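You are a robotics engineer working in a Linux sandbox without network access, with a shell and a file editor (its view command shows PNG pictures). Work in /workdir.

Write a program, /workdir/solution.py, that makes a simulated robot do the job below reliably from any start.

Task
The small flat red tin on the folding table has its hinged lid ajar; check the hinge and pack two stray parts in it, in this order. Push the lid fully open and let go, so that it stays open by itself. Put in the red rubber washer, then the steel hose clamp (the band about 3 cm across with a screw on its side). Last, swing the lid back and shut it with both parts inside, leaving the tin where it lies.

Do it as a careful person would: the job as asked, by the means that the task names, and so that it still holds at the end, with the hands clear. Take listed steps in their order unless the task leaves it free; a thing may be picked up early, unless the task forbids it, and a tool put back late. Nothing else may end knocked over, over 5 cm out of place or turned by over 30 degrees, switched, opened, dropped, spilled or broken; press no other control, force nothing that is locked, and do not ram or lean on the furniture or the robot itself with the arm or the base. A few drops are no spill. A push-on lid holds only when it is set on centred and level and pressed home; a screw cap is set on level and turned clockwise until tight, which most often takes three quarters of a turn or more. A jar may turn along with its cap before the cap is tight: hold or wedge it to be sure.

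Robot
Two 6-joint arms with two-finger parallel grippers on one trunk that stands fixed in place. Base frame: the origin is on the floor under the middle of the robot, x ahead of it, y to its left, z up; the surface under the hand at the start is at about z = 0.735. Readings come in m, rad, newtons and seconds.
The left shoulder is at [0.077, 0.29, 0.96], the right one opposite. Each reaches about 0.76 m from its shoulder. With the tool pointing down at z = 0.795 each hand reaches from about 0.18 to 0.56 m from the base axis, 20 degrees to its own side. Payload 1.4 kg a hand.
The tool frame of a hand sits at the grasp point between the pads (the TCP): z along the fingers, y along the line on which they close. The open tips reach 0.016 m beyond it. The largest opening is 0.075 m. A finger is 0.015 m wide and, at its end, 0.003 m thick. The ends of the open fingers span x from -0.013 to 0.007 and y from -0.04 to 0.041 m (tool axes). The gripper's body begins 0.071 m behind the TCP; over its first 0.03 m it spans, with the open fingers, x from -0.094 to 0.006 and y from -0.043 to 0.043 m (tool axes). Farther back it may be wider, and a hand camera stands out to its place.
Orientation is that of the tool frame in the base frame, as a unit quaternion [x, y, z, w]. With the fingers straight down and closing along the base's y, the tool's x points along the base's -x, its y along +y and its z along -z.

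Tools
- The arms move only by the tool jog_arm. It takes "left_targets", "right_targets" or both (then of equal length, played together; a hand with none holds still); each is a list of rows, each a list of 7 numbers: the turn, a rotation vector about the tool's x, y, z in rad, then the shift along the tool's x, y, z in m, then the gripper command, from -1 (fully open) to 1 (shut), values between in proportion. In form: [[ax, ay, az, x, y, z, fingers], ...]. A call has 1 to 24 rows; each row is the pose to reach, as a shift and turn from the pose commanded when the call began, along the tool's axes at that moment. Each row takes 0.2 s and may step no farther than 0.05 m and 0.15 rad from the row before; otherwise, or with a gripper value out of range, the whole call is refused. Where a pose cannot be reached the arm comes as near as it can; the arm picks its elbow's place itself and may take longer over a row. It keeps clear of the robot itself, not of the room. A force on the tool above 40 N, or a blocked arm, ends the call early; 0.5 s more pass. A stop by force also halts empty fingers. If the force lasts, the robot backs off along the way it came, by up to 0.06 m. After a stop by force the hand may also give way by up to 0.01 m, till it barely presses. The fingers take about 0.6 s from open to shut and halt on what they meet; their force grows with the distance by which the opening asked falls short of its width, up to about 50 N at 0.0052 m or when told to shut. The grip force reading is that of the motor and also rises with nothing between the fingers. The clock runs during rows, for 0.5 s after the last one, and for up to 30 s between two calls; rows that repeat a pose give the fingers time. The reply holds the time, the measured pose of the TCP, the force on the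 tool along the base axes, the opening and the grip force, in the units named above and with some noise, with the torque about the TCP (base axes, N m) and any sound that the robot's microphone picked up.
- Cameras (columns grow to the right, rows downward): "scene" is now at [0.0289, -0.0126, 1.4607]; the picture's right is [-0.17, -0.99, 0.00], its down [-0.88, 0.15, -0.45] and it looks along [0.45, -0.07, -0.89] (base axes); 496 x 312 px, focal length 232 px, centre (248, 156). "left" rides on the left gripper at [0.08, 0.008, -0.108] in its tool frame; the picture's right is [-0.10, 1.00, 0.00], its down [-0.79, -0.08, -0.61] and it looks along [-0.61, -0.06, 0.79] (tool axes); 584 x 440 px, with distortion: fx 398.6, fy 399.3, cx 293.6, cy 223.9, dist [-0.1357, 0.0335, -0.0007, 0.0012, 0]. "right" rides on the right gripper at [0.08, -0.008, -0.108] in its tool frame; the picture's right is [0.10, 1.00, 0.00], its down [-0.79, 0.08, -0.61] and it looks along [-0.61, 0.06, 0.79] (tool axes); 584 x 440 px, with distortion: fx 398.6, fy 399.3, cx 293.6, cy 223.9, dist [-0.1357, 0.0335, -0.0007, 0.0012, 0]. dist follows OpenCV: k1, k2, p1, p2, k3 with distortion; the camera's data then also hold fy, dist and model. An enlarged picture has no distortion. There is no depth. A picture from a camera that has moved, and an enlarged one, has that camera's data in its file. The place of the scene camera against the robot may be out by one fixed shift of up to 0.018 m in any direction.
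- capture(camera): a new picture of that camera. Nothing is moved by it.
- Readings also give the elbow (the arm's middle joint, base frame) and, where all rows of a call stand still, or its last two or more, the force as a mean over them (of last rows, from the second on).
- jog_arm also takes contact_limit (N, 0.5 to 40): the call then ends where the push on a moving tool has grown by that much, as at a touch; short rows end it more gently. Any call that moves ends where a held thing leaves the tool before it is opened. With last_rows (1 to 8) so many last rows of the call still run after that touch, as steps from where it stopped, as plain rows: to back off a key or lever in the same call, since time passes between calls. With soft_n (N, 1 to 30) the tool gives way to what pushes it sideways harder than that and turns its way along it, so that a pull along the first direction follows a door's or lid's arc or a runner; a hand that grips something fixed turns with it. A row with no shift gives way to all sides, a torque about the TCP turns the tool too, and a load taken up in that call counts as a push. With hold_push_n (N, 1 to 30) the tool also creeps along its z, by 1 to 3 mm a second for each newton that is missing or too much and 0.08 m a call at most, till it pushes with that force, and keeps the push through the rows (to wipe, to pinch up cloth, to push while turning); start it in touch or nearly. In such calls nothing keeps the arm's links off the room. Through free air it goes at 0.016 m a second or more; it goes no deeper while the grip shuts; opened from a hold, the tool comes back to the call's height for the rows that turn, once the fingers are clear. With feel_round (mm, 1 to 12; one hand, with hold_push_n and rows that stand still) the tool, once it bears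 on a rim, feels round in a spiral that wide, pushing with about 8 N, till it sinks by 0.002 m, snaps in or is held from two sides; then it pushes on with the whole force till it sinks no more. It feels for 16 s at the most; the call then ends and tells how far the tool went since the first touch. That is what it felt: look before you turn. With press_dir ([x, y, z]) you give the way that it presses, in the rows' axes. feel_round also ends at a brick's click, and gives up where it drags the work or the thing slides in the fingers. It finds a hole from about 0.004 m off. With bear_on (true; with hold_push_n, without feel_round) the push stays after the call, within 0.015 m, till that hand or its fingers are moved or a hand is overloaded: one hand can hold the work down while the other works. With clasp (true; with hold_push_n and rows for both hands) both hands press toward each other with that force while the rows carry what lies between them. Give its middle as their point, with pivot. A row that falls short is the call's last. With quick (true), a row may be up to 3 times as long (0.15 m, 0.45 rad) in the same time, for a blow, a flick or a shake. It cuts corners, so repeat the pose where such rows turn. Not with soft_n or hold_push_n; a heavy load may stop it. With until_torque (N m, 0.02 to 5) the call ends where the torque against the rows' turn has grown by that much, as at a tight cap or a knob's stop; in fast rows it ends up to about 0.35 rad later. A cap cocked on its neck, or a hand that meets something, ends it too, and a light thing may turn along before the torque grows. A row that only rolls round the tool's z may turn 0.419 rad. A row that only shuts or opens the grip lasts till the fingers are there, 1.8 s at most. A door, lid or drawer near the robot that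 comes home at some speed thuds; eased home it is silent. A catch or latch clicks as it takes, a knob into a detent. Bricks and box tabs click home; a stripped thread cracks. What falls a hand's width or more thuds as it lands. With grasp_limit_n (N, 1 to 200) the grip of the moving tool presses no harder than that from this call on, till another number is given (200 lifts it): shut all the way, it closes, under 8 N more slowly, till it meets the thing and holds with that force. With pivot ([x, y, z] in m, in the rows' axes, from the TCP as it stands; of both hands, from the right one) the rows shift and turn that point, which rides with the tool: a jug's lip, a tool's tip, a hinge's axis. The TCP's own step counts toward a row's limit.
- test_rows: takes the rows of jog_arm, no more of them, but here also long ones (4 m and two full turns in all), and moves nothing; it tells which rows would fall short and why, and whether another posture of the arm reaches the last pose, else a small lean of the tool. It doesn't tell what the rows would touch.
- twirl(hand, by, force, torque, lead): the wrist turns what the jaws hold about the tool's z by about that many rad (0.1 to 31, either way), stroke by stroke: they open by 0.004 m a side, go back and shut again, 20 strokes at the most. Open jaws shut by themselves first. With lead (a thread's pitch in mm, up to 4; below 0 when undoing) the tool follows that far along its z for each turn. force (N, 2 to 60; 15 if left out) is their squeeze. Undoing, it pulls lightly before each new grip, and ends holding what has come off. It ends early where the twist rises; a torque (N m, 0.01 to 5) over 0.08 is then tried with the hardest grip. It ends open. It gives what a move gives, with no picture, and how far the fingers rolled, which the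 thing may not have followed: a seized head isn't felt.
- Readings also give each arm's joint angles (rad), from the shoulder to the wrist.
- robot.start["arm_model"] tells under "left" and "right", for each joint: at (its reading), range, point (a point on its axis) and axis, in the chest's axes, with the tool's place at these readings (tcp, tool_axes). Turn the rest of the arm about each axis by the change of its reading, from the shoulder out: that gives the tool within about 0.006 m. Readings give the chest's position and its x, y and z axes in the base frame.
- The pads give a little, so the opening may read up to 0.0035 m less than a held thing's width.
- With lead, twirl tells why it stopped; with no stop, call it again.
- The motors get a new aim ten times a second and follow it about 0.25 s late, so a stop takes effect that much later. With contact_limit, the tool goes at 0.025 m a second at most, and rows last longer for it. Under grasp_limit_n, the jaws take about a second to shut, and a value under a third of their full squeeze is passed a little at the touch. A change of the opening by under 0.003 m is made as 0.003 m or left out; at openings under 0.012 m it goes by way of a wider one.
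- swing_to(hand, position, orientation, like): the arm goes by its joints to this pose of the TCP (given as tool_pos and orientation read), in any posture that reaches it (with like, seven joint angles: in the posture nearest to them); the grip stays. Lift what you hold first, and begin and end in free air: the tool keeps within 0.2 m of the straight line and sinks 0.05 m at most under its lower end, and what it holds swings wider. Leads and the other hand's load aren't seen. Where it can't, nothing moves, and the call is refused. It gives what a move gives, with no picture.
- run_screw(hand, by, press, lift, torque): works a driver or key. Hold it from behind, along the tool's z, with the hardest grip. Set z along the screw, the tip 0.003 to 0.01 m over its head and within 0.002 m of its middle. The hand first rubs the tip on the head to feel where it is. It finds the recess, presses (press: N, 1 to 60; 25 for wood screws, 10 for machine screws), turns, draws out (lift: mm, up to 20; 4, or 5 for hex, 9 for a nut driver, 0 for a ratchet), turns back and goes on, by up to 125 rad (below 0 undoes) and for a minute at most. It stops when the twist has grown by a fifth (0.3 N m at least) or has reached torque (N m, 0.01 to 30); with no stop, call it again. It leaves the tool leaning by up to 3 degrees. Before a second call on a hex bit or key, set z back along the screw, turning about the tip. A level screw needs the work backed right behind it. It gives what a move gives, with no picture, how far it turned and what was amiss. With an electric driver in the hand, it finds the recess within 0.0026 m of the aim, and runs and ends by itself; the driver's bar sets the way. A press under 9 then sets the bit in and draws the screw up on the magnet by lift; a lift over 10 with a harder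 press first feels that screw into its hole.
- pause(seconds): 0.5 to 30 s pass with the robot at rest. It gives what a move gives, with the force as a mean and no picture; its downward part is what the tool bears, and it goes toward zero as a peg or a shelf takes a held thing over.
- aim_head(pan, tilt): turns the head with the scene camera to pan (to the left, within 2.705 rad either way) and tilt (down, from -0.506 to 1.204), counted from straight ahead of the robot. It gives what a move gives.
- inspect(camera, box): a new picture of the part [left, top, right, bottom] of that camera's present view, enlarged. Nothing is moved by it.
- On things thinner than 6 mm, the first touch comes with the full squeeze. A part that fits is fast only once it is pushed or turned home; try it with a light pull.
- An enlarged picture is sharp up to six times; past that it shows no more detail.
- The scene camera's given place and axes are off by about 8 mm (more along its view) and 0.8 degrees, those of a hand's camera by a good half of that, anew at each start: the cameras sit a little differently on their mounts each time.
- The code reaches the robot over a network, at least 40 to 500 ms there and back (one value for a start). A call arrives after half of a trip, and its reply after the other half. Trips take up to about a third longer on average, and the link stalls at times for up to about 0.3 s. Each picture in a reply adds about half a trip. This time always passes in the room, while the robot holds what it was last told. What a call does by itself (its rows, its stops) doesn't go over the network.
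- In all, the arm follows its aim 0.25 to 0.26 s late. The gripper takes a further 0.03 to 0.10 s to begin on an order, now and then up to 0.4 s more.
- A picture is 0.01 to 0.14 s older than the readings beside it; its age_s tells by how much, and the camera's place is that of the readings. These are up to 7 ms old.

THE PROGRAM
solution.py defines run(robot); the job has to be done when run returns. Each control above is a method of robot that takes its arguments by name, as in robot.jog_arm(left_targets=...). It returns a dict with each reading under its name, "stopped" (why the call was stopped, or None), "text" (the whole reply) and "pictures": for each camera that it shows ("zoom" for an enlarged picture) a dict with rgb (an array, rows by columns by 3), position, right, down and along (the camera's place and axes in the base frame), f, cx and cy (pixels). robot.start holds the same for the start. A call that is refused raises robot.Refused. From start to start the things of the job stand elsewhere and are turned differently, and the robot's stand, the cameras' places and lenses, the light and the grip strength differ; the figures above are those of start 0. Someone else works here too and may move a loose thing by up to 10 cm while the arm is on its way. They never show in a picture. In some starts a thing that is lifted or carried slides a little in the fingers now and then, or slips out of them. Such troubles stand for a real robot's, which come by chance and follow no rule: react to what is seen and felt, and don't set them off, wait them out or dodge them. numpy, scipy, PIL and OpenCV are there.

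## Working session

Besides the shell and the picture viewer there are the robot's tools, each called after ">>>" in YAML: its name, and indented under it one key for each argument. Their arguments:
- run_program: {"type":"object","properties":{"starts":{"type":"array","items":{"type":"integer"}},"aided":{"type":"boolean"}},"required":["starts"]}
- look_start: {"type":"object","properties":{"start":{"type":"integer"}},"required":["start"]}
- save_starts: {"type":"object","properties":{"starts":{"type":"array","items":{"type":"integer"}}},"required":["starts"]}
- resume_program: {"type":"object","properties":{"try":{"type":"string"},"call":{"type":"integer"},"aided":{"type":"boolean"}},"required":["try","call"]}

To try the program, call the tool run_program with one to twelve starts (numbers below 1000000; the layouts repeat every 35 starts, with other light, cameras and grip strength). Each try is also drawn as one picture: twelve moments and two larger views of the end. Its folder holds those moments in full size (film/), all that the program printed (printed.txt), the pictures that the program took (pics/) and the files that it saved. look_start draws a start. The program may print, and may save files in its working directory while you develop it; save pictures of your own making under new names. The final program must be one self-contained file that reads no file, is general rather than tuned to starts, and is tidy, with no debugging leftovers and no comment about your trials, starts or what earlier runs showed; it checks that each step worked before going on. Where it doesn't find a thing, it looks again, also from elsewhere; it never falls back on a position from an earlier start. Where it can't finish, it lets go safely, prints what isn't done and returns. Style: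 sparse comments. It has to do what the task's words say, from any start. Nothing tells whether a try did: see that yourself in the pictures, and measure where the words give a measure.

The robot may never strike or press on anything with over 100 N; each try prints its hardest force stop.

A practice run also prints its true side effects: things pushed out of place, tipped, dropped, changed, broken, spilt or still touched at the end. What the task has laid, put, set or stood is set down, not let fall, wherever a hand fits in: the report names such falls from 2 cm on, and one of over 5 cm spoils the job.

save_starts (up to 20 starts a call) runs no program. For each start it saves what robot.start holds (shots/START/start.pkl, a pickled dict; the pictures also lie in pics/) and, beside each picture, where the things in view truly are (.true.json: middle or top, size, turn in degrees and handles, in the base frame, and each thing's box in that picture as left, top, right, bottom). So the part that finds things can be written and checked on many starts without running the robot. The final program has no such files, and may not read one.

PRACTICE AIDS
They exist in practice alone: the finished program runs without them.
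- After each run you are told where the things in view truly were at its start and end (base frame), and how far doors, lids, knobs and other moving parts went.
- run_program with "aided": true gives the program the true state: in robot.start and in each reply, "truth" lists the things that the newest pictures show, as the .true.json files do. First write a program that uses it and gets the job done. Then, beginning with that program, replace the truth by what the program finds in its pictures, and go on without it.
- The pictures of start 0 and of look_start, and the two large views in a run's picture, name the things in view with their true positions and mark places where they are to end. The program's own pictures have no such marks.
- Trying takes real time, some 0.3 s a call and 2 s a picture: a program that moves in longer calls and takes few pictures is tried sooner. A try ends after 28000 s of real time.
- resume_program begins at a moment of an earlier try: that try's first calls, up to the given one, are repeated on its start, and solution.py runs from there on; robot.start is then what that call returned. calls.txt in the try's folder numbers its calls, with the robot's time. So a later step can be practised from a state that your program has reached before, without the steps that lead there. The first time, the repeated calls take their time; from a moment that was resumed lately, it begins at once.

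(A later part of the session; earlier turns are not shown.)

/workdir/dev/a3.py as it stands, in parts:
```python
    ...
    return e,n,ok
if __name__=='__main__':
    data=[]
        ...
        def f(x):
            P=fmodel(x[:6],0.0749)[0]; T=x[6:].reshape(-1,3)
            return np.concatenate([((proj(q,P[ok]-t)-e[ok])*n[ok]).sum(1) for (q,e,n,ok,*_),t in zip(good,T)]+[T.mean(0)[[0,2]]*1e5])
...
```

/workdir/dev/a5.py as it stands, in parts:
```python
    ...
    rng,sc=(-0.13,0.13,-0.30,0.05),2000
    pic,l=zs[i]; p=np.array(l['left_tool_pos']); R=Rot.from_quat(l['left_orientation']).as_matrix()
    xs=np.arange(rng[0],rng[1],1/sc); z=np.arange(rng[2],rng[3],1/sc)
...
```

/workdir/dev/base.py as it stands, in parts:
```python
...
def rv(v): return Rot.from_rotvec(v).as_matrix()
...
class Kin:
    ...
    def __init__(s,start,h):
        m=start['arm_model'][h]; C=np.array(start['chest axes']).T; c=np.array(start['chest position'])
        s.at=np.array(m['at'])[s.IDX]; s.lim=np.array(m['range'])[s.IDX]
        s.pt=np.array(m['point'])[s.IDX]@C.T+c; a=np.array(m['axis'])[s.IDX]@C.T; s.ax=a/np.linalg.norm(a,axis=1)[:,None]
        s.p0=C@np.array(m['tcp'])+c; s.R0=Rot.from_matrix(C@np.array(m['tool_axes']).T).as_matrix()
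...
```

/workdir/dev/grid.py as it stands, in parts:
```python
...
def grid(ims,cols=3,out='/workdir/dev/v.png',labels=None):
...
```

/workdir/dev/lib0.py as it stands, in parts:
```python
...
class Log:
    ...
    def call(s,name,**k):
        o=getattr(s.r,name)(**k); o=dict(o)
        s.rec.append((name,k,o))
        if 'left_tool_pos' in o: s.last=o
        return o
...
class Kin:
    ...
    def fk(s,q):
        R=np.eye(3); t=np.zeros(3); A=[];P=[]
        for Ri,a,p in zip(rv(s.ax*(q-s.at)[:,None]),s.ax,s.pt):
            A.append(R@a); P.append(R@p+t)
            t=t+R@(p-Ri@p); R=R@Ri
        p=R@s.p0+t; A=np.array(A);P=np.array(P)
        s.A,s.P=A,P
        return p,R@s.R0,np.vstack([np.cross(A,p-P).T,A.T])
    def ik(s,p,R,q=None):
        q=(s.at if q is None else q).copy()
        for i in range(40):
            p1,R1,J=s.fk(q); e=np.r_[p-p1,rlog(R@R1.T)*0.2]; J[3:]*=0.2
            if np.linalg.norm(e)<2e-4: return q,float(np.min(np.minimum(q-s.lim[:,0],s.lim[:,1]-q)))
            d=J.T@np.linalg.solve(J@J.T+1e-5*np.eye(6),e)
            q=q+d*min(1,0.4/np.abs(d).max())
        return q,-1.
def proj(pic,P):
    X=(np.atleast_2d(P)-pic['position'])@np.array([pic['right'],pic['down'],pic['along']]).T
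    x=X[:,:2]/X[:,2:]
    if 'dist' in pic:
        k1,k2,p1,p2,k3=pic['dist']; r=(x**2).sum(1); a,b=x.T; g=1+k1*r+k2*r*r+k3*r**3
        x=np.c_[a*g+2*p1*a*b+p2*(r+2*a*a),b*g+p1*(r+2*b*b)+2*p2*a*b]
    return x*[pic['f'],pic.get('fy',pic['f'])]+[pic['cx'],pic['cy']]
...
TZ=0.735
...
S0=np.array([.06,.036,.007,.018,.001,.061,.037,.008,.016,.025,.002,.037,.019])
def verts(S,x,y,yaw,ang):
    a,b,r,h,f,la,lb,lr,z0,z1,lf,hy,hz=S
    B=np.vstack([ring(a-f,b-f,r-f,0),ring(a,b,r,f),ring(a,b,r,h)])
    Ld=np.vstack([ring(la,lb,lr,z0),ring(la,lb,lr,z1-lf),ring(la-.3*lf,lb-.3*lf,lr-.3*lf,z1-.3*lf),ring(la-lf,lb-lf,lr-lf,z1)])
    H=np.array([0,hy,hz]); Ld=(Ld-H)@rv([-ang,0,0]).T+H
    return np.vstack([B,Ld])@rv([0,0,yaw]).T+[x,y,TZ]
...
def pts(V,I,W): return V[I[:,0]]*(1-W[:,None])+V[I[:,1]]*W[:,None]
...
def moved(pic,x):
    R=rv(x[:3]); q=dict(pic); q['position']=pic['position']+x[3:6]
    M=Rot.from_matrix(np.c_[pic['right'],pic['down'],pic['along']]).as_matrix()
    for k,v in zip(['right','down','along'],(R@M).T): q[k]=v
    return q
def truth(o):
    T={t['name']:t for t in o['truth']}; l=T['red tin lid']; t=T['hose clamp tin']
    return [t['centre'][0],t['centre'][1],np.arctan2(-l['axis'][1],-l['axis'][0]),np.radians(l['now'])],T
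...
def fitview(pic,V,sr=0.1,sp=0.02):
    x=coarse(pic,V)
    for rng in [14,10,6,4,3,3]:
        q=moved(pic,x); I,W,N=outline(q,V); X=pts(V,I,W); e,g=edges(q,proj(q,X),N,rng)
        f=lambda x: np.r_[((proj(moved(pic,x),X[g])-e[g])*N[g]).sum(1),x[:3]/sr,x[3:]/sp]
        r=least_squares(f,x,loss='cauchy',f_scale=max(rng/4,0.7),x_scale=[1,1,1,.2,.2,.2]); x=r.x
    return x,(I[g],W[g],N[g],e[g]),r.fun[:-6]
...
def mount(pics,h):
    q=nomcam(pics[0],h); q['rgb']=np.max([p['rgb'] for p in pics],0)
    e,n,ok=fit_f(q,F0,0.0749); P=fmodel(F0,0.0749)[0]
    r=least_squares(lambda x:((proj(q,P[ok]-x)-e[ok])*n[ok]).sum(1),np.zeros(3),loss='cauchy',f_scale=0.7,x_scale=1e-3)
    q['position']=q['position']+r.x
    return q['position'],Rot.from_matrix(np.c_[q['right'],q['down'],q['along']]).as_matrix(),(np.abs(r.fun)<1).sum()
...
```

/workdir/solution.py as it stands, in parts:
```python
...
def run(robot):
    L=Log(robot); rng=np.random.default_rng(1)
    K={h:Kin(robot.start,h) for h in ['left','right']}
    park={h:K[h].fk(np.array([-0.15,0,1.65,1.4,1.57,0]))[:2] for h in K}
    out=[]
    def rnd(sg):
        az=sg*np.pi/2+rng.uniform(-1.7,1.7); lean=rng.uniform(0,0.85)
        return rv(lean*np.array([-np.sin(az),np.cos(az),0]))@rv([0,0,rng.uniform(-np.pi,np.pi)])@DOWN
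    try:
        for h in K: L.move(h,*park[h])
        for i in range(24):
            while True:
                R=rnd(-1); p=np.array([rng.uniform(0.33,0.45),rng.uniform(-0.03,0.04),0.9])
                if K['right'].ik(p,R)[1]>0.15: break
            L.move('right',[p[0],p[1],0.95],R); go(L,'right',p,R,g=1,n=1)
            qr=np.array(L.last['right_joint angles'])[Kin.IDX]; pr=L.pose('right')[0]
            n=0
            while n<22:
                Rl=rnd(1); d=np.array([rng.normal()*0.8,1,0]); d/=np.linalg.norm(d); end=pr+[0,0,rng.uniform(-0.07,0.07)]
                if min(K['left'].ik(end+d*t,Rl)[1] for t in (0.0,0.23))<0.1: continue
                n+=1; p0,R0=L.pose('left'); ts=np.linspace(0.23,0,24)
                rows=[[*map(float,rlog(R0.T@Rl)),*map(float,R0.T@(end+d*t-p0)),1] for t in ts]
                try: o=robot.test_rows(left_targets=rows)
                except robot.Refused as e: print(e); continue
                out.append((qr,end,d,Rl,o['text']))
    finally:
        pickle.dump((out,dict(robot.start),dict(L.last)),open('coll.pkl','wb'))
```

>>> run_program:
  starts: [1]
  aided: true

```text
start 1: the program ran to its end; ended at 171 s after 578 calls; force stops 0; side effects: none; picture: runs/009_start1/film.png
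truly, at the start (base frame, m): red tin lid middle [0.354, 0.059, 0.781], turned to 44.7 degrees (shut 0.0, open 130.0); new washer middle [0.337, 0.216, 0.738], turned 34.0 degrees; hose clamp tin middle [0.355, 0.047, 0.744], turned 6.0 degrees; hose clamp middle [0.385, 0.238, 0.739], turned 29.0 degrees; rubber eraser block middle [0.365, -0.116, 0.747], turned -10.0 degrees; rubber stopper middle [0.363, -0.149, 0.746], turned 0.0 degrees; square key middle [0.386, -0.134, 0.742], turned -101.0 degrees; dark nut middle [0.398, -0.133, 0.741], turned 0.0 degrees; flux brush middle [0.427, -0.095, 0.741], turned 3.0 degrees; steel coupler middle [0.402, -0.152, 0.744], turned 0.0 degrees; brass slug middle [0.414, -0.135, 0.741], turned 0.0 degrees; carpenter pencil middle [0.429, -0.125, 0.741], turned -18.0 degrees; rubber washer middle [0.43, -0.15, 0.74], turned 0.0 degrees; flapper chain middle [0.465, 0.138, 0.738], turned -90.0 degrees; yellow pencil middle [0.512, -0.091, 0.744], turned -177.0 degrees; green cap middle [0.374, -0.269, 0.744], turned 0.0 degrees
truly, at the end (base frame, m): red tin lid middle [0.354, 0.059, 0.781], turned to 44.7 degrees (shut 0.0, open 130.0); new washer middle [0.337, 0.216, 0.738], turned 34.0 degrees; hose clamp tin middle [0.355, 0.047, 0.744], turned 6.0 degrees; hose clamp middle [0.385, 0.238, 0.739], turned 29.0 degrees; rubber eraser block middle [0.365, -0.116, 0.747], turned -10.0 degrees; carpenter pencil middle [0.429, -0.125, 0.741], turned -18.0 degrees; flapper chain middle [0.465, 0.138, 0.738], turned -90.0 degrees; rubber stopper middle [0.363, -0.149, 0.746], turned 0.0 degrees; large roller wheel middle [0.553, 0.094, 0.747], turned to 0.7 degrees (shut 0.0, open 360.0); midget wrench pouch middle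 [0.555, -0.025, 0.738], turned -1.0 degrees; toilet flapper middle [0.538, 0.14, 0.754], turned -23.0 degrees; amber screwdriver middle [0.499, -0.103, 0.751], turned -179.0 degrees; half-inch wrench middle [0.558, -0.117, 0.741], turned 0.0 degrees; thin wrench middle [0.555, -0.129, 0.745], turned -4.0 degrees; spline roller middle [0.612, 0.028, 0.747], turned -48.0 degrees; medium wrench middle [0.559, -0.142, 0.742], turned 0.0 degrees
truly, parts that move: red tin lid turns from 0 (shut) to 130 (open) degrees: 44.7 at the start, 44.7 to 44.7 on the way, 44.7 at the end; large roller wheel turns from 0 (shut) to 360 (open) degrees: 0.7 at the start, 0.7 to 0.7 on the way, 0.7 at the end
```

```bash
cd /workdir; cat > dev/a6.py <<'E'
import sys,re; sys.path.insert(0,'dev')
from lib0 import *
from collections import Counter
out,start,last=pickle.load(open('runs/009_start1/coll.pkl','rb'))
K={h:Kin(start,h) for h in ['left','right']}
C=Counter(); D=[]; free=[]
ts=np.linspace(0.23,0,24)
for qr,end,d,Rl,txt in out:
    m=re.search(r'\(row (\d+): ([^;]*); short by ([\d.]+) m and ([\d.]+)',txt)
    C[(m.group(2)[:40],m.group(1)=='1') if m else txt[:50]]+=1
    if m and 'other arm' in m.group(2) and m.group(1)!='1' and float(m.group(3))<0.012:
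        t=ts[int(m.group(1))-1]+float(m.group(3)); ql,_=K['left'].ik(end+d*t,Rl); D.append((ql,qr,t))
print(C); print(len(D),np.percentile([x[2] for x in D],[0,10,50,90,100]))
def fr(k,q):
    p,R,_=k.fk(q); P,A=k.P.copy(),k.A.copy()
    return p,R,P,A
F=[(fr(K['left'],a),fr(K['right'],b)) for a,b,t in D]
pickle.dump((D,F),open('dev/coll.pkl','wb'))
def segd(a0,a1,b0,b1,n=25):
    t=np.linspace(0,1,n)[:,None]; A=a0+(a1-a0)*t; B=b0+(b1-b0)*t; d=np.linalg.norm(A[:,None]-B,axis=2); i,j=np.unravel_index(d.argmin(),d.shape); return d[i,j],i/(n-1),j/(n-1)
T=[]
for (pl,Rl,*_),(pr,Rr,*_) in F:
    T.append(segd(pl+Rl@[-.044,0,-.05],pl+Rl@[-.044,0,-.25],pr+Rr@[-.044,0,-.05],pr+Rr@[-.044,0,-.25])+(np.linalg.norm(pl-pr),))
T=np.array(T); print(np.round(np.percentile(T,[0,5,25,50,75,95,100],axis=0),3))
k=K['left']; p,R,_=k.fk(np.array([0,0,1.57,1.57,1.57,0])); print(np.round((k.P-p)@R,4),np.round(k.A@R,2))
E
python3 dev/a6.py
```

```text
Counter({('the arm would meet the other arm', False): 373, 'every row is in reach': 129, ("the arm would meet the robot's body", True): 23, ('the arm would meet the other arm', True): 3})
314 [0.005  0.0243 0.0855 0.1667 0.231 ]
[[0.023 0.    0.    0.006]
 [0.05  0.    0.    0.029]
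 [0.076 0.    0.    0.06 ]
 [0.094 0.    0.    0.093]
 [0.117 0.125 0.125 0.133]
 [0.137 0.348 0.375 0.189]
 [0.204 1.    1.    0.231]]
[[ 2.215e-01  2.000e-04  1.244e-01]
 [ 2.015e-01  1.000e-04  8.350e-02]
 [ 2.011e-01 -0.000e+00 -1.804e-01]
 [-4.400e-02 -1.000e-04 -2.403e-01]
 [-8.350e-02 -1.000e-04 -1.663e-01]
 [-4.400e-02 -1.000e-04 -1.310e-01]] [[ 0.  0.  1.]
 [-0.  1. -0.]
 [-0.  1. -0.]
 [-0.  1. -0.]
 [-1. -0.  0.]
 [ 0. -0. -1.]]
```

```bash
cd /workdir; cat > dev/a7.py <<'E'
import sys,re; sys.path.insert(0,'dev')
from lib0 import *
D,F=pickle.load(open('dev/coll.pkl','rb'))
def frames(f):
    p,R,P,A=f
    # wrist link: origin on roll axis at yaw joint; u along yaw axis (outward), v pitch axis
    o=p+R@[-0.044,0,-0.1663]; u=P[4]-o; u/=np.linalg.norm(u); w=P[3]-o; w-=u*(w@u); w/=np.linalg.norm(w); v=np.cross(w,u)
    e=P[2]-P[3]; e/=np.linalg.norm(e)
    return [(p,R),(o,np.c_[u,v,w]),(P[3],np.c_[e,v,np.cross(e,v)])]
FL=[frames(a) for a,b in F]; FR=[frames(b) for a,b in F]
O=[[np.array([f[k][0] for f in X]) for k in range(3)] for X in (FL,FR)]; M=[[np.array([f[k][1] for f in X]) for k in range(3)] for X in (FL,FR)]
# frame, mirrored, x,y,z,r
S=[(0,0,0,0,0.005,0.01),(0,0,-0.015,0,-0.02,0.025),(0,1,-0.01,0.025,-0.06,0.03),(0,1,-0.078,0.025,-0.06,0.03),(0,0,-0.044,0,-0.06,0.05),(0,0,-0.044,0,-0.1,0.05),(0,0,-0.044,0,-0.14,0.05),(0,0,-0.044,0,-0.18,0.05),
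(1,0,0.05,0,0,0.055),(1,0,0.05,0,0.03,0.055),(1,1,0,0.015,0.074,0.06),(2,0,0.06,0,0,0.06),(2,0,0.12,0,0,0.06),(0,0,0.08,0,-0.11,0.0)]
x0=np.array([s[2:] for s in S]).ravel()
def spheres(x,side):
    C=[];Rr=[];I=[]
    for i,(s,v) in enumerate(zip(S,x.reshape(-1,4))):
        for sg in ([1,-1] if s[1] else [0]):
            C.append(O[side][s[0]]+M[side][s[0]]@(v[:3]*[1,sg,1])); Rr.append(v[3]); I.append(i)
    return np.stack(C,1),np.array(Rr),np.array(I)
def gap(x,full=False):
    a,r,I=spheres(x,0); b,_,_=spheres(x,1)
    d=(np.linalg.norm(a[:,:,None]-b[:,None],axis=3)-r[:,None]-r).reshape(len(a),-1)
    if full: j=d.argmin(1); return d.min(1),I[j//len(r)],I[j%len(r)]
    return d.min(1)
print(np.percentile(gap(x0),[0,5,25,50,75,95,100]))
x=x0
for fs in [0.01,0.004,0.002]:
    x=least_squares(lambda x:np.r_[gap(x),(x-x0)*0.15],x,loss='soft_l1',f_scale=fs,x_scale=0.01,max_nfev=40).x
    print(np.round(np.percentile(gap(x),[0,5,25,50,75,95,100]),4))
g,i,j=gap(x,True)
for k,(s,v) in enumerate(zip(S,x.reshape(-1,4))): print(s[:2],np.round(v,3),(i==k).sum()+(j==k).sum())
print([(round(a,3),b,c) for a,b,c in zip(g,i,j) if abs(a)>0.012])
E
python3 dev/a7.py
```

```text
[-0.06806132 -0.05262187 -0.03853411 -0.03125731 -0.02557421 -0.01012101
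  0.02824012]
[-0.0212 -0.0095 -0.0035 -0.0002  0.0034  0.0098  0.0351]
[-0.0212 -0.0096 -0.0033 -0.0002  0.0036  0.0097  0.0352]
[-0.021  -0.0096 -0.0032 -0.0001  0.0035  0.0096  0.0352]
(0, 0) [-0.004  0.     0.01   0.006] 12
(0, 0) [-0.003  0.    -0.024  0.013] 13
(0, 1) [-0.004  0.018 -0.056  0.011] 17
(0, 1) [-0.094  0.033 -0.076  0.009] 79
(0, 0) [-0.032 -0.    -0.074  0.01 ] 5
(0, 0) [-0.019 -0.    -0.13   0.016] 12
(0, 0) [-0.045 -0.    -0.155  0.033] 37
(0, 0) [-0.044  0.    -0.193  0.035] 20
(1, 0) [0.064 0.    0.001 0.037] 328
(1, 0) [ 0.035 -0.     0.027  0.027] 0
(1, 1) [ 0.003 -0.     0.075  0.05 ] 62
(2, 0) [0.039 0.    0.01  0.037] 10
(2, 0) [ 0.12  -0.    -0.022  0.031] 1
(0, 0) [ 0.091  0.    -0.123  0.01 ] 32
[(np.float64(0.018), np.int64(13), np.int64(8)), (np.float64(-0.013), np.int64(8), np.int64(8)), (np.float64(0.018), np.int64(3), np.int64(8)), (np.float64(-0.013), np.int64(8), np.int64(3)), (np.float64(-0.013), np.int64(6), np.int64(13)), (np.float64(-0.021), np.int64(8), np.int64(3)), (np.float64(-0.019), np.int64(8), np.int64(3)), (np.float64(0.018), np.int64(1), np.int64(3)), (np.float64(0.035), np.int64(3), np.int64(8)), (np.float64(0.013), np.int64(13), np.int64(8)), (np.float64(-0.014), np.int64(8), np.int64(8)), (np.float64(0.015), np.int64(8), np.int64(8)), (np.float64(-0.013), np.int64(8), np.int64(8)), (np.float64(0.013), np.int64(3), np.int64(8)), (np.float64(0.014), np.int64(13), np.int64(8)), (np.float64(0.022), np.int64(1), np.int64(3)), (np.float64(0.023), np.int64(13), np.int64(8)), (np.float64(-0.017), np.int64(8), np.int64(3)), (np.float64(0.013), np.int64(8), np.int64(11)), (np.float64(-0.02), np.int64(8), np.int64(3))]
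```

```bash
cd /workdir; cat > dev/a8.py <<'E'
import sys,re; sys.path.insert(0,'dev')
from lib0 import *; from grid import grid
import matplotlib
E
cat > dev/a8.py <<'E'
import sys,re; sys.path.insert(0,'dev')
from lib0 import *; from grid import grid
def pics(run,cam): return [o['pictures'][cam] for n,k,o in pickle.load(open(f'runs/{run}/rec.pkl','rb')) if cam in o.get('pictures',{})]
A=[pics('007_start3','right')[2]['rgb'][:330,100:440],pics('005_start1','zoom')[0]['rgb'][:,100:440],pics('004_start1','left')[7]['rgb'][:330,100:440],pickle.load(open('shots/28/start.pkl','rb'))['pictures']['left']['rgb'][:330,:340],pickle.load(open('shots/7/start.pkl','rb'))['pictures']['left']['rgb'][:330,:340]]
ims=[(255*(a/255.)**0.6).astype(np.uint8) for a in A]
for a in A:
    f=cv2.GaussianBlur(a.astype(np.float32),(0,0),1); R,G,B=f[...,0],f[...,1],f[...,2]
    r=(R-G-(G-B))/(R+G+12)
    ims.append(cv2.applyColorMap(np.clip((r+0.05)/0.4*255,0,255).astype(np.uint8),cv2.COLORMAP_TURBO)[...,::-1])
grid(ims,5)
print(A[0][40:70:2,130]); print(A[1][236:256,170]); print(A[2][18:40,150])
E
python3 dev/a8.py | tr -d '\n' | sed 's/  */ /g'
```

```text
[[39 33 25] [42 35 28] [37 29 23] [35 30 23] [34 27 21] [29 24 19] [26 21 16] [20 15 11] [20 12 7] [31 15 9] [37 16 10] [38 15 10] [37 14 8] [37 12 7] [33 3 2]][[85 21 20] [79 21 18] [67 20 18] [57 22 19] [53 27 22] [53 28 23] [55 30 24] [51 27 23] [51 26 22] [50 24 20] [49 25 21] [50 28 25] [40 23 20] [21 12 9] [22 17 15] [31 28 25] [29 26 23] [32 30 27] [41 38 35] [50 48 45]][[198 199 189] [195 195 186] [194 195 184] [192 194 184] [192 191 183] [192 191 182] [190 190 181] [187 190 179] [184 187 177] [182 185 175] [177 179 170] [146 147 139] [ 92 92 85] [ 62 59 54] [ 56 52 47] [ 53 45 40] [ 58 41 37] [ 87 59 53] [121 81 75] [131 85 79] [130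 81 75] [136 82 75]]
```

View /workdir/dev/v.png

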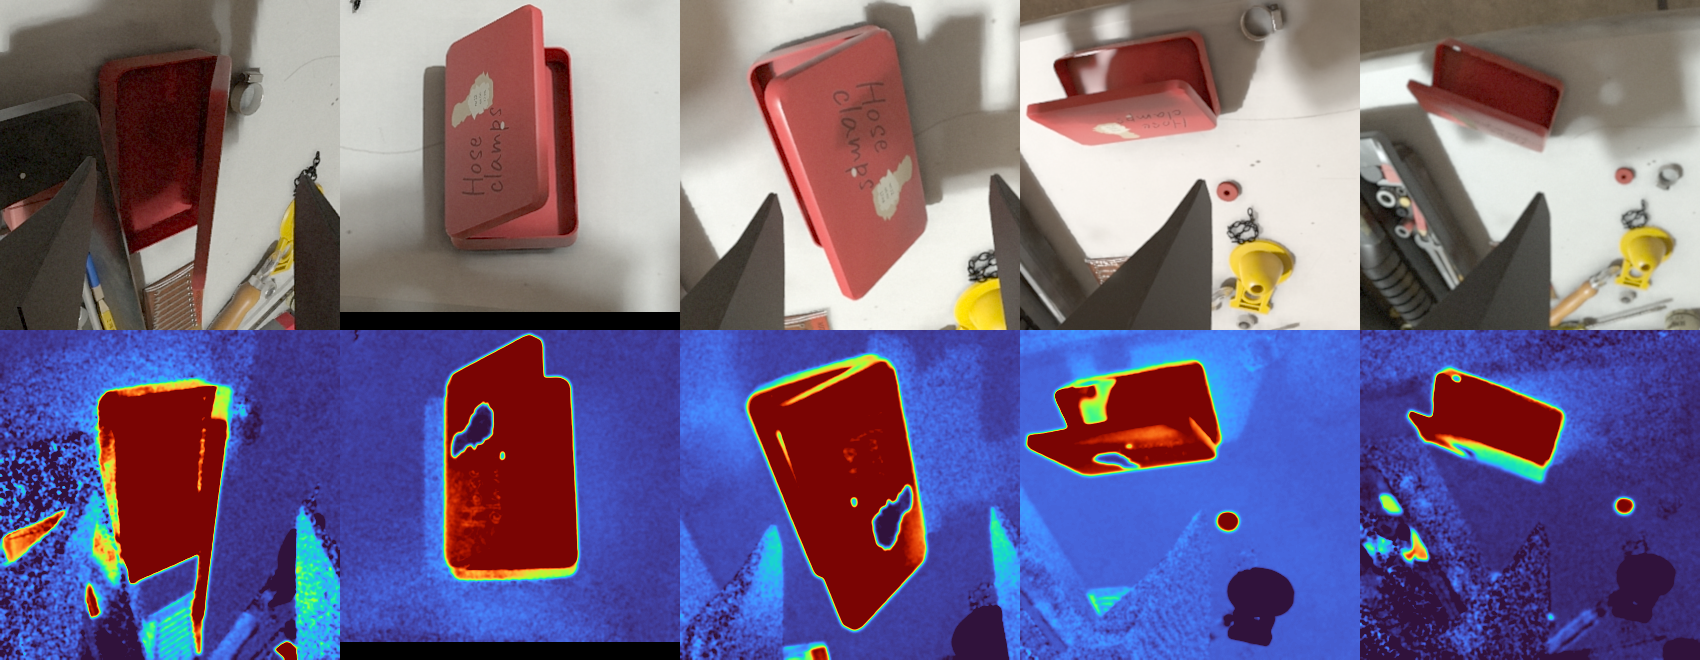

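```bash
cd /workdir; cat > dev/a9.py <<'E'
import sys,re; sys.path.insert(0,'dev')
import lib0
from lib0 import *; from grid import grid
def prep(pic):
    f=cv2.GaussianBlur(pic['rgb'].astype(np.float32),(0,0),0.8)
    s=f[::4,::4].reshape(-1,3); ok=(s.max(1)<245)&(s.min(1)>60)&(s.max(1)<1.35*s.min(1)); w=np.median(s[ok]/s[ok].mean(1)[:,None],0); f=f/w
    C=f[...,0]-2*f[...,1]+f[...,2]; return np.dstack([C,C/(f[...,0]+f[...,1]+12)]).astype(np.float32)
def edges(pic,p,n,rng):
    t=np.arange(-rng-3,rng+3.01,0.5); P=(p[:,None]+n[:,None]*t[None,:,None]).astype(np.float32)
    c=cv2.remap(prep(pic),P[...,0],P[...,1],cv2.INTER_LINEAR,borderValue=(np.nan,np.nan)); C,r=c[...,0],c[...,1]; k=6
    g=np.nan_to_num(C[:,k-1:-k-1]-C[:,k+1:-k+1]); ok=(r[:,1:-2*k+1]>0.11)&(r[:,2*k:]<0.09)
    sc=g*ok; j=np.clip(sc.argmax(1),1,sc.shape[1]-2); i=np.arange(len(p))
    a,b,d=g[i,j-1],g[i,j],g[i,j+1]; good=(sc[i,j]>2.5)&(b>=a)&(b>=d)
    off=t[k:-k][j]+0.25*(a-d)/(a-2*b+d-1e-6)
    return p+n*off[:,None],good
lib0.edges=edges
def load(run,lim=99):
    rec=pickle.load(open(f'runs/{run}/rec.pkl','rb')); out=[]; last=None
    for n,k,o in rec:
        if 'left_tool_pos' in o: last=o
        if n=='capture' and k['camera']!='scene' and last[k['camera']+'_grip_width']>0.074:
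            try: tp=truth(o)[0]
            except KeyError: continue
            out.append((k['camera'],o['pictures'][k['camera']],last,tp))
    return rec[0][2],out
if __name__=='__main__':
    runs=[]
    for run in ['004_start1','006_start1','006_start20','007_start3']:
        st,vs=load(run); obs=[]
        for h,pic,l,tp in vs:
            x,ob,r=fitview(pic,verts(S0,*tp)); obs.append((h,pic,l,tp,x,ob))
        runs.append((run,st,obs))
    pickle.dump(runs,open('dev/obs.pkl','wb'))
    allo=[o for r in runs for o in r[2]]; S=S0.copy()
    for it in range(2):
        def f(z):
            S=z[:13]; X=z[13:].reshape(-1,6); out=[(S-S0)/np.array([.0002,.0002,.003,.0005,.001,.001,.001,.003,.002,.002,.002,.0005,.0005])]
            for (h,pic,l,tp,x0,(I,W,N,e)),x in zip(allo,X):
                out+=[((proj(moved(pic,x),pts(verts(S,*tp),I,W))-e)*N).sum(1)*2,x/[.1,.1,.1,.02,.02,.02]]
            return np.concatenate(out)
        import scipy.sparse as sp
        z=np.r_[S,np.ravel([o[4] for o in allo])]; A=sp.lil_matrix((len(f(z)),len(z))); A[:,:13]=1; k=13
        for i,o in enumerate(allo): n=len(o[5][0])+6; A[k:k+n,13+6*i:19+6*i]=1; k+=n
        r=least_squares(f,z,loss='soft_l1',f_scale=1,jac_sparsity=A,x_scale=np.r_[[1e-3]*13,[.01,.01,.01,.002,.002,.002]*len(allo)],max_nfev=25); S=r.x[:13]; print(np.round(S*1e3,2),np.median(abs(r.fun))/2)
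        allo=[(h,pic,l,tp,*fitview(pic,verts(S,*tp))[:2]) for h,pic,l,tp,_,_ in allo]
    k=0; out=[]
    for run,st,obs in runs: out.append((run,st,allo[k:k+len(obs)])); k+=len(obs)
    pickle.dump((S,out),open('dev/obs.pkl','wb'))
E
time python3 dev/a9.py
```

```text
[60.02 36.06  8.   18.1   1.41 60.79 37.03  8.09 14.34 22.56  2.79 37.41
 19.04] 0.15197580064150382
[60.1  36.06  8.25 18.27  1.82 60.69 36.94  8.07 14.14 21.85  2.26 36.92
 18.89] 0.1468312608544655
real	0m48.214s
user	0m48.002s
sys	0m0.444s
```

```bash
cd /workdir; cat > dev/a10.py <<'E'
from a9 import *
S,runs=pickle.load(open('dev/obs.pkl','rb'))
np.set_printoptions(suppress=True,linewidth=200)
for run,st,obs in runs[1:3]:
  for h in ['left','right']:
    O=[o for o in obs if o[0]==h]; K=Kin(st,h); m=mount([o[1] for o in O],h)
    ep=sorted({tuple(np.round(o[3],3)) for o in O}); 
    Q=[]
    for _,pic,l,tp,x,ob in O:
        q=np.array(l[h+'_joint angles'])[Kin.IDX]; J=K.fk(q)[2]; p=np.array(l[h+'_tool_pos']); R=Rot.from_quat(l[h+'_orientation']).as_matrix()
        Q.append((q,J,p,R,ep.index(tuple(np.round(tp,3)))))
    def cam(i,d,mr,sl):
        q,J,p,R,_=Q[i]; p0,R0,_=K.fk(q); p1,R1,_=K.fk(q+d); R=rv(sl[3:])@R1@R0.T@R; p=p+p1-p0+sl[:3]
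        tip=np.array([0,0,0.012]); M=rv(mr); c=dict(O[i][1]); c['position']=p+R@(tip+M@(m[0]-tip)); c['right'],c['down'],c['along']=(R@M@m[1]).T; return c
    def f(z):
        d,mr=z[:6],z[6:9]; E=z[9:9+4*len(ep)].reshape(-1,4); SL=z[9+4*len(ep):].reshape(-1,6); out=[d/0.05,mr/0.007,(E/[.0004,.0004,.004,.003]).ravel(),(SL/[.002,.002,.002,.008,.008,.008]).ravel()]
        for i,o in enumerate(O):
            I,W,N,e=o[5]; out.append(((proj(cam(i,d,mr,SL[i]),pts(verts(S,*(np.array(o[3])+E[Q[i][4]])),I,W))-e)*N).sum(1)/0.7)
        return np.concatenate(out)
    z=np.zeros(9+4*len(ep)+6*len(O)); r=least_squares(f,z,loss='soft_l1',x_scale=0.01,max_nfev=25); z=r.x
    print(run,h,'delta',np.round(np.degrees(z[:6]),2),'mount',np.round(np.degrees(z[6:9]),2),np.median(abs(r.fun))*0.7)
    for i,sl in enumerate(z[9+4*len(ep):].reshape(-1,6)): print('   ',np.round(sl[:3]*1e3,1),np.round(np.degrees(sl[3:]),2),np.round(Q[i][0],2),Q[i][4],len(O[i][5][0]))
E
time python3 dev/a10.py
```

```text
006_start1 left delta [-0.47  1.64 -1.28  3.3   3.6  -0.91] mount [-0.89  0.43  0.84] 0.18099739889108934
    [ 3.  -0.9  2.8] [0.28 0.18 0.46] [ 0.89  0.58  1.47  1.21  1.84 -0.59] 2 77
    [-1.2 -3.4 -3. ] [-0.36  0.46  0.28] [ 0.39  0.16  2.12  0.71  1.18 -0.02] 2 104
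    [ 3.  -3.   4.9] [0.23 0.13 0.43] [0.56 0.71 1.27 1.35 1.35 0.2 ] 2 85
    [ 3.5 -4.5  4.6] [0.22 0.37 0.08] [0.46 0.72 1.35 1.3  1.22 0.11] 2 120
    [ 2.4 -2.4  3. ] [ 0.21 -0.01  0.07] [0.63 0.65 1.45 1.16 1.45 0.57] 2 124
    [ 2.1  3.4 -1.9] [ 0.52 -0.19 -0.14] [0.89 0.32 1.78 0.96 1.7  1.25] 2 112
    [ 1.8 -1.8  2.4] [ 0.76  0.06 -0.26] [0.66 0.54 1.57 1.05 1.48 1.82] 2 126
    [ 1.4 -2.2  1.5] [ 0.14 -0.08 -0.25] [0.71 0.53 1.58 1.03 1.57 0.82] 2 128
    [-0.1 -0.6  0. ] [ 0.39  0.13 -0.27] [0.69 0.42 1.73 0.88 1.54 0.84] 2 129
    [ 6.1  3.7 -4. ] [ 0.17  0.48 -0.24] [1.   0.02 2.26 0.56 1.85 1.03] 1 96
    [ 3.9 -0.9  0.3] [ 0.35 -0.1  -0.3 ] [0.81 0.32 1.74 1.   1.61 1.03] 1 97
    [ 3.6  0.3 -0.7] [ 0.33  0.31 -0.14] [0.74 0.3  1.9  0.82 1.55 1.03] 1 104
    [ 3.  -4.4  2.8] [ 0.33 -0.18 -0.16] [0.55 0.47 1.71 0.93 1.32 1.09] 1 96
    [ 3.9 -2.4  5.3] [ 0.37 -0.53 -0.16] [0.75 0.74 1.12 1.42 1.52 1.75] 1 60
    [ 2.1 -2.8 -2. ] [0.23 0.33 0.25] [ 0.69  0.13  2.05  0.75  1.6  -0.5 ] 0 72
    [ 6.1 -0.3 -3.8] [ 0.19  1.41 -0.32] [ 0.81 -0.03  2.29  0.56  1.71 -0.19] 0 109
    [ 5.7 -1.8  1.6] [ 0.16 -0.27 -0.23] [0.84 0.45 1.58 1.15 1.68 0.75] 0 100
006_start1 right delta [ 1.42 -1.19  1.79 -2.93  0.67  0.8 ] mount [-0.22 -0.32  0.04] 0.16922985852820902
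    [-0.1 -1.2  0.3] [ 1.01 -1.05  0.23] [0.8  0.39 1.7  0.87 1.39 1.09] 0 103
    [-1.2  0.  -3.2] [ 0.3  -0.06 -0.53] [0.99 0.82 1.04 1.34 1.7  0.9 ] 0 108
    [-1.7  0.8 -3.1] [ 0.29 -0.02 -0.19] [0.92 0.82 1.04 1.37 1.64 0.27] 0 113
    [-0.2 -0.7  0.2] [ 0.22 -0.19  0.1 ] [0.76 0.66 1.32 1.16 1.4  0.08] 0 100
    [-2.2 -0.1 -2.5] [-0.28  0.17 -0.44] [ 1.06  0.66  1.37  1.09  1.89 -0.18] 0 115
    [-0.2 -2.3  4.3] [-0.13 -0.68 -0.03] [ 0.69  0.33  1.92  0.65  1.36 -0.65] 0 114
    [-0.7 -1.7  0.9] [-0.05 -0.82  0.05] [ 0.63  0.74  1.17  1.28  1.3  -0.96] 0 116
006_start20 left delta [-3.45  1.74 -1.49  4.33 -3.48  1.5 ] mount [-0.07  0.12 -0.04] 0.1534822193748511
    [ 0.9  0.1 -0. ] [-0.15  0.35  0.14] [0.59 0.3  1.92 0.66 1.22 0.2 ] 0 103
    [0.  1.4 0.1] [-0.21  0.38 -0.27] [0.8  0.35 1.86 0.64 1.48 0.62] 0 102
    [ 1.7 -4.5  1.4] [ 0.29 -0.57 -0.04] [0.75 0.98 0.84 1.41 1.45 0.7 ] 0 120
    [ 0.   1.4 -1.8] [0.27 0.11 0.19] [0.83 0.56 1.52 0.94 1.54 0.94] 0 101
    [ 0.   0.3 -0.2] [0.05 0.04 0.18] [0.98 0.6  1.35 1.1  1.71 1.34] 0 75
    [-0.3 -0.2  0.6] [ 0.03  0.04 -0.14] [0.83 0.66 1.27 1.13 1.51 1.48] 0 45
    [ 0.3 -1.8  0.2] [-0.04 -0.05 -0.35] [0.78 0.85 1.06 1.24 1.46 1.94] 0 116
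006_start20 right delta [ 0.89 -1.49  2.   -2.37  1.26  3.54] mount [0.04 0.23 0.02] 0.1422593549994466
    [ 0.4 -1.2  1.4] [-0.08 -0.14 -0.03] [0.69 0.33 1.75 0.95 1.51 0.78] 2 103
    [-2.4  0.7 -0.2] [-0.5   0.18  0.09] [1.04 0.29 1.93 0.78 1.95 0.93] 2 88
    [-1.1 -0.1  1.4] [0.21 0.03 0.23] [0.78 0.4  1.66 1.05 1.64 0.55] 2 100
    [-1.   0.  -1.2] [-0.02 -0.01 -0.13] [0.81 0.55 1.53 1.09 1.71 0.53] 2 111
    [ 1.1 -0.2  2.5] [-0.13  0.08  0.25] [ 0.5   0.32  1.85  0.87  1.33 -0.22] 2 115
    [1.2 0.4 0.9] [-0.11  0.09 -0.16] [ 0.56  0.52  1.47  1.2   1.43 -0.45] 2 100
    [-0.5  1.   0.9] [-0.42 -0.5  -0.17] [ 0.45  0.65  1.34  1.26  1.33 -1.15] 2 100
    [ 0.1 -2.5 -1. ] [ 0.07 -0.29 -0.05] [0.69 0.61 1.44 1.09 1.57 0.75] 2 123
    [ 0.2 -2.1 -1.7] [-0.01 -0.21 -0.15] [0.69 0.64 1.4  1.12 1.57 0.71] 2 124
    [ 1.2 -0.6 -0.9] [ 0.03 -0.16 -0.24] [0.5  0.62 1.48 1.1  1.24 1.06] 1 26
    [ 0.  -0.1 -1.3] [ 0.09  0.17 -0.31] [0.75 0.55 1.52 1.08 1.65 0.13] 1 60
    [-0.8  0.9 -0.4] [-0.01  0.36 -0.07] [0.92 0.4  1.74 0.96 1.86 0.09] 1 55
    [-1.5  0.3  1.2] [ 0.13 -0.15  0.2 ] [ 0.68  0.32  1.77  0.97  1.6  -0.4 ] 1 52
    [-1.7  0.9 -0.4] [-0.11  0.43 -0.03] [ 1.12  0.29  2.05  0.66  2.2  -0.4 ] 1 71
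    [ 0.9 -2.9  0.1] [0.04 0.   0.05] [0.66 0.51 1.52 1.08 1.48 1.13] 0 62
    [-0.   0.4 -0.3] [ 0.25 -0.22  0.1 ] [ 0.53  0.48  1.54  1.14  1.4  -0.5 ] 0 56
    [-0.8  2.3 -0. ] [-0.24 -0.37 -0.09] [ 0.63  0.17  2.03  0.7   1.56 -0.75] 0 61
real	1m17.622s
user	1m26.465s
sys	0m0.187s
```

```bash
cd /workdir; cat > dev/a11.py <<'E'
from a9 import *
S,runs=pickle.load(open('dev/obs.pkl','rb'))
np.set_printoptions(suppress=True,linewidth=200)
def skew(v): return np.cross(np.eye(3),v)
sets=[]
for run,st,obs in runs[:3]:
  for h in ['left','right']:
    O=[o for o in obs if o[0]==h and abs(o[3][3]-0.78)<0.02 or o[0]==h and len(o[5][0])>90]
    if not O: continue
    K=Kin(st,h); m=mount([o[1] for o in O],h); ep=sorted({tuple(np.round(o[3],3)) for o in O}); rows=[]
    for _,pic,l,tp,x,(I,W,N,e) in O:
        q=np.array(l[h+'_joint angles'])[Kin.IDX]; J=K.fk(q)[2]; p=np.array(l[h+'_tool_pos']); R=Rot.from_quat(l[h+'_orientation']).as_matrix(); X=pts(verts(S,*tp),I,W)
        def f(z):
            c=dict(pic); R1=rv(z[3:])@R; c['position']=p+z[:3]+R1@m[0]; c['right'],c['down'],c['along']=(R1@m[1]).T
            return ((proj(c,X)-e)*N).sum(1)/0.7
        r=least_squares(f,np.r_[0,0,0,x[:3]],loss='soft_l1',x_scale=[.002]*3+[.01]*3); C=np.linalg.inv(r.jac.T@r.jac)
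        rows.append((q,J,p,R,r.x,C,ep.index(tuple(np.round(tp,3))),np.array([tp[0],tp[1],TZ]),K.P.copy(),K.A.copy()))
    sets.append((run,h,rows))
def feats(row,th):
    q,J,p,R,z,C,e,c,P,A=row; F=[J*np.radians(th[:6])]
    F.append(J*(q-[0.7,0.5,1.5,1.1,1.57,0.5])*th[6])
    F.append(np.eye(6)[:,:3]*th[7]*1e-3)
    F.append(np.vstack([np.zeros((3,3)),R])*np.radians(0.4))
    F.append(np.vstack([R,np.zeros((3,3))])*th[8]*1e-3)
    com=p+R@[-.044,0,-.12]; g=np.array([np.cross(com-P[j],[0,0,-1])@A[j] for j in range(6)])
    F.append(J*g*th[9])
    F.append(np.vstack([-skew(p-P[0]),np.eye(3)])*np.radians(th[10]))
    F.append(np.vstack([np.c_[P[2]-P[1],P[3]-P[2]],np.zeros((3,2))])*th[14])
    T=np.zeros((6,9)); T[:,3*e:3*e+3]=np.c_[np.eye(6)[:,:2]*.0004,np.r_[np.cross([0,0,1],p-c),0,0,1]*0.004]; F.append(T)
    return np.hstack(F),C+J@J.T*np.radians(th[11])**2+np.diag([th[12]*1e-3]*3+[np.radians(th[13])]*3)**2
def nll(lt,show=False):
    th=np.exp(lt); t=0
    for run,h,rows in sets:
        FF=[feats(r,th) for r in rows]; F=np.vstack([f[0] for f in FF]); from scipy.linalg import block_diag
        Kk=F@F.T+block_diag(*[f[1] for f in FF]); z=np.concatenate([r[4] for r in rows]); a=np.linalg.solve(Kk,z); t+=0.5*z@a+0.5*np.linalg.slogdet(Kk)[1]
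        if show:
            w=F.T@a; res=(z-F@w).reshape(-1,6); print(run,h,'off',np.round(w[:6]*th[:6],1),'gain',np.round(w[6:12]*th[6],3),'flex',np.round(w[21:27]*th[9],3),'res',np.round(res.std(0)*[1e3,1e3,1e3,57,57,57],2))
    return t+0.05*((lt-l0)**2).sum()
l0=np.log([1,1,1,2,2,2,0.01,2,0.5,0.03,0.3,0.2,0.5,0.2,0.005])
from scipy.optimize import minimize
r=minimize(nll,l0,method='L-BFGS-B',options=dict(maxiter=25)); print(nll(l0),r.fun,np.round(np.exp(r.x),3)); nll(r.x,True)
print('view sd',np.round(np.median([np.sqrt(np.diag(r[5])) for s in sets for r in s[2]],0)*[1e3,1e3,1e3,57,57,57],2))
for run,h,rows in sets[1:2]:
    for r in rows: print(np.round(r[4]*[1e3,1e3,1e3,57,57,57],1),np.round(r[0],2))
E
time python3 dev/a11.py
```

```text
-1311.2200635676263 -1446.370978289248 [ 0.232  0.234  0.546  3.624  2.958  2.365  0.003 10.183  0.944  0.014  0.666  0.066  0.113  0.017  0.004]
004_start1 left off [ 0.   0.   0.2  3.9  3.8 -0.8] gain [-0.002  0.     0.002 -0.003 -0.001 -0.004] flex [ 0.     0.003  0.006  0.006  0.001 -0.   ] res [0.74 0.33 0.28 0.18 0.34 0.11]
006_start1 left off [ 0.1 -0.1  0.4  4.3  3.4 -0.8] gain [-0.003 -0.001  0.004 -0.002 -0.002 -0.002] flex [ 0.    -0.009  0.007  0.004  0.002  0.   ] res [0.87 0.77 0.93 0.31 0.36 0.19]
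006_start1 right off [ 0.   0.1  0.4 -4.  -0.3  0.2] gain [-0.002  0.     0.001 -0.002  0.    -0.001] flex [ 0.     0.006  0.005  0.002 -0.    -0.   ] res [0.53 0.71 0.86 0.2  0.29 0.16]
006_start20 left off [-0.1  0.1  0.4  3.2 -4.2  4.3] gain [ 0.     0.     0.002 -0.002  0.001 -0.002] flex [ 0.     0.01   0.006  0.003 -0.001  0.   ] res [0.53 0.65 0.84 0.22 0.24 0.2 ]
006_start20 right off [ 0.   0.   0.1 -2.4  0.5  2.7] gain [-0.001  0.001  0.003 -0.003 -0.001 -0.001] flex [ 0.     0.003  0.002  0.004  0.    -0.   ] res [0.59 0.68 0.63 0.23 0.26 0.15]
view sd [0.81 0.58 0.56 0.22 0.35 0.15]
[12.7  9.3  6.3  6.7 -0.1 -1.4] [ 0.89  0.58  1.47  1.21  1.84 -0.59]
[-0.1  8.8 -8.9  5.   1.7 -0.2] [ 0.39  0.16  2.12  0.71  1.18 -0.02]
[ 6.8  9.5  2.3  6.3  1.8 -1.8] [0.56 0.71 1.27 1.35 1.35 0.2 ]
[ 5.3  8.6  1.2  5.3  2.2 -2.3] [0.46 0.72 1.35 1.3  1.22 0.11]
[ 6.6 11.6 -0.9  6.   1.4 -1.7] [0.63 0.65 1.45 1.16 1.45 0.57]
[10.6 16.4 -6.9  6.8  0.1 -0.9] [0.89 0.32 1.78 0.96 1.7  1.25]
[ 6.5 11.9 -6.5  5.9  1.8 -1.5] [0.66 0.54 1.57 1.05 1.48 1.82]
[ 6.9 11.8 -3.3  6.3  1.  -1.4] [0.71 0.53 1.58 1.03 1.57 0.82]
[ 5.6 13.1 -5.8  6.6  1.3 -1.1] [0.69 0.42 1.73 0.88 1.54 0.84]
[13.2 19.  -7.3  6.6  0.1 -0.3] [1.   0.02 2.26 0.56 1.85 1.03]
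[ 8.3 14.7 -4.7  6.5  0.5 -1.5] [0.81 0.32 1.74 1.   1.61 1.03]
[ 7.5 16.  -6.4  6.3  1.4 -1.2] [0.74 0.3  1.9  0.82 1.55 1.03]
[ 2.4 10.  -6.1  6.   1.2 -1.9] [0.55 0.47 1.71 0.93 1.32 1.09]
[ 9.9 15.7 -3.7  6.5  1.2 -0.5] [ 0.81 -0.03  2.29  0.56  1.71 -0.19]
[10.3 13.2 -0.8  6.6  0.2 -1.6] [0.84 0.45 1.58 1.15 1.68 0.75]
real	0m6.177s
user	0m8.320s
sys	0m0.165s
```

```bash
cd /workdir; cat > dev/a12.py <<'E'
from a9 import *
S,runs=pickle.load(open('dev/obs.pkl','rb'))
O=[moved(o[1],o[4]) for o in runs[1][2] if o[0]=='right' and abs(o[3][3]-0.78)<0.02]+[moved(o[1],o[4]) for o in runs[1][2] if o[0]=='left' and abs(o[3][3]-0.78)<0.02]
sc=2500; xs=np.arange(0.27,0.52,1/sc)[::-1]; ys=np.arange(-0.2,0.0,1/sc)[::-1]; Y,X=np.meshgrid(ys,xs)
def rect(p,z):
    uv=proj(p,np.c_[X.ravel(),Y.ravel(),np.full(X.size,z)]).astype(np.float32).reshape(*X.shape,2)
    return (255*(cv2.remap(p['rgb'],uv[...,0],uv[...,1],cv2.INTER_LINEAR).mean(2)/255.)**0.5).astype(np.uint8)
cov=[(rect(p,0.78)>0).mean() for p in O]; print(np.round(cov,2)); print(np.round([p['position'] for p in O],3))
a=int(np.argmax([c*(p['position'][1]<0.0) for c,p in zip(cov,O)])); b=int(np.argmax([(c>0.5)*abs(p['position'][1]-O[a]['position'][1]) for c,p in zip(cov,O)])); print(a,b)
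Z=[0.775,0.785,0.795]
grid([np.dstack([rect(O[a],z),rect(O[b],z),rect(O[b],z)]) for z in Z],3,labels=Z)
E
python3 dev/a12.py
```

```text
[0.86 0.72 0.49 0.45 0.31 0.45 0.38 0.75 1.   0.96 0.99 0.72 0.66 0.26
 0.66 0.69]
[[ 0.188  0.012  1.006]
 [ 0.182  0.066  0.978]
 [ 0.229 -0.017  0.994]
 [ 0.262 -0.076  0.988]
 [ 0.242 -0.049  0.982]
 [ 0.31  -0.172  0.935]
 [ 0.407 -0.144  0.97 ]
 [ 0.327  0.12   1.028]
 [ 0.227  0.214  0.954]
 [ 0.304  0.113  1.016]
 [ 0.316  0.145  1.   ]
 [ 0.271  0.066  0.981]
 [ 0.184 -0.003  0.972]
 [ 0.323 -0.056  0.974]
 [ 0.245  0.037  0.973]
 [ 0.237  0.045  0.967]]
12 8
```

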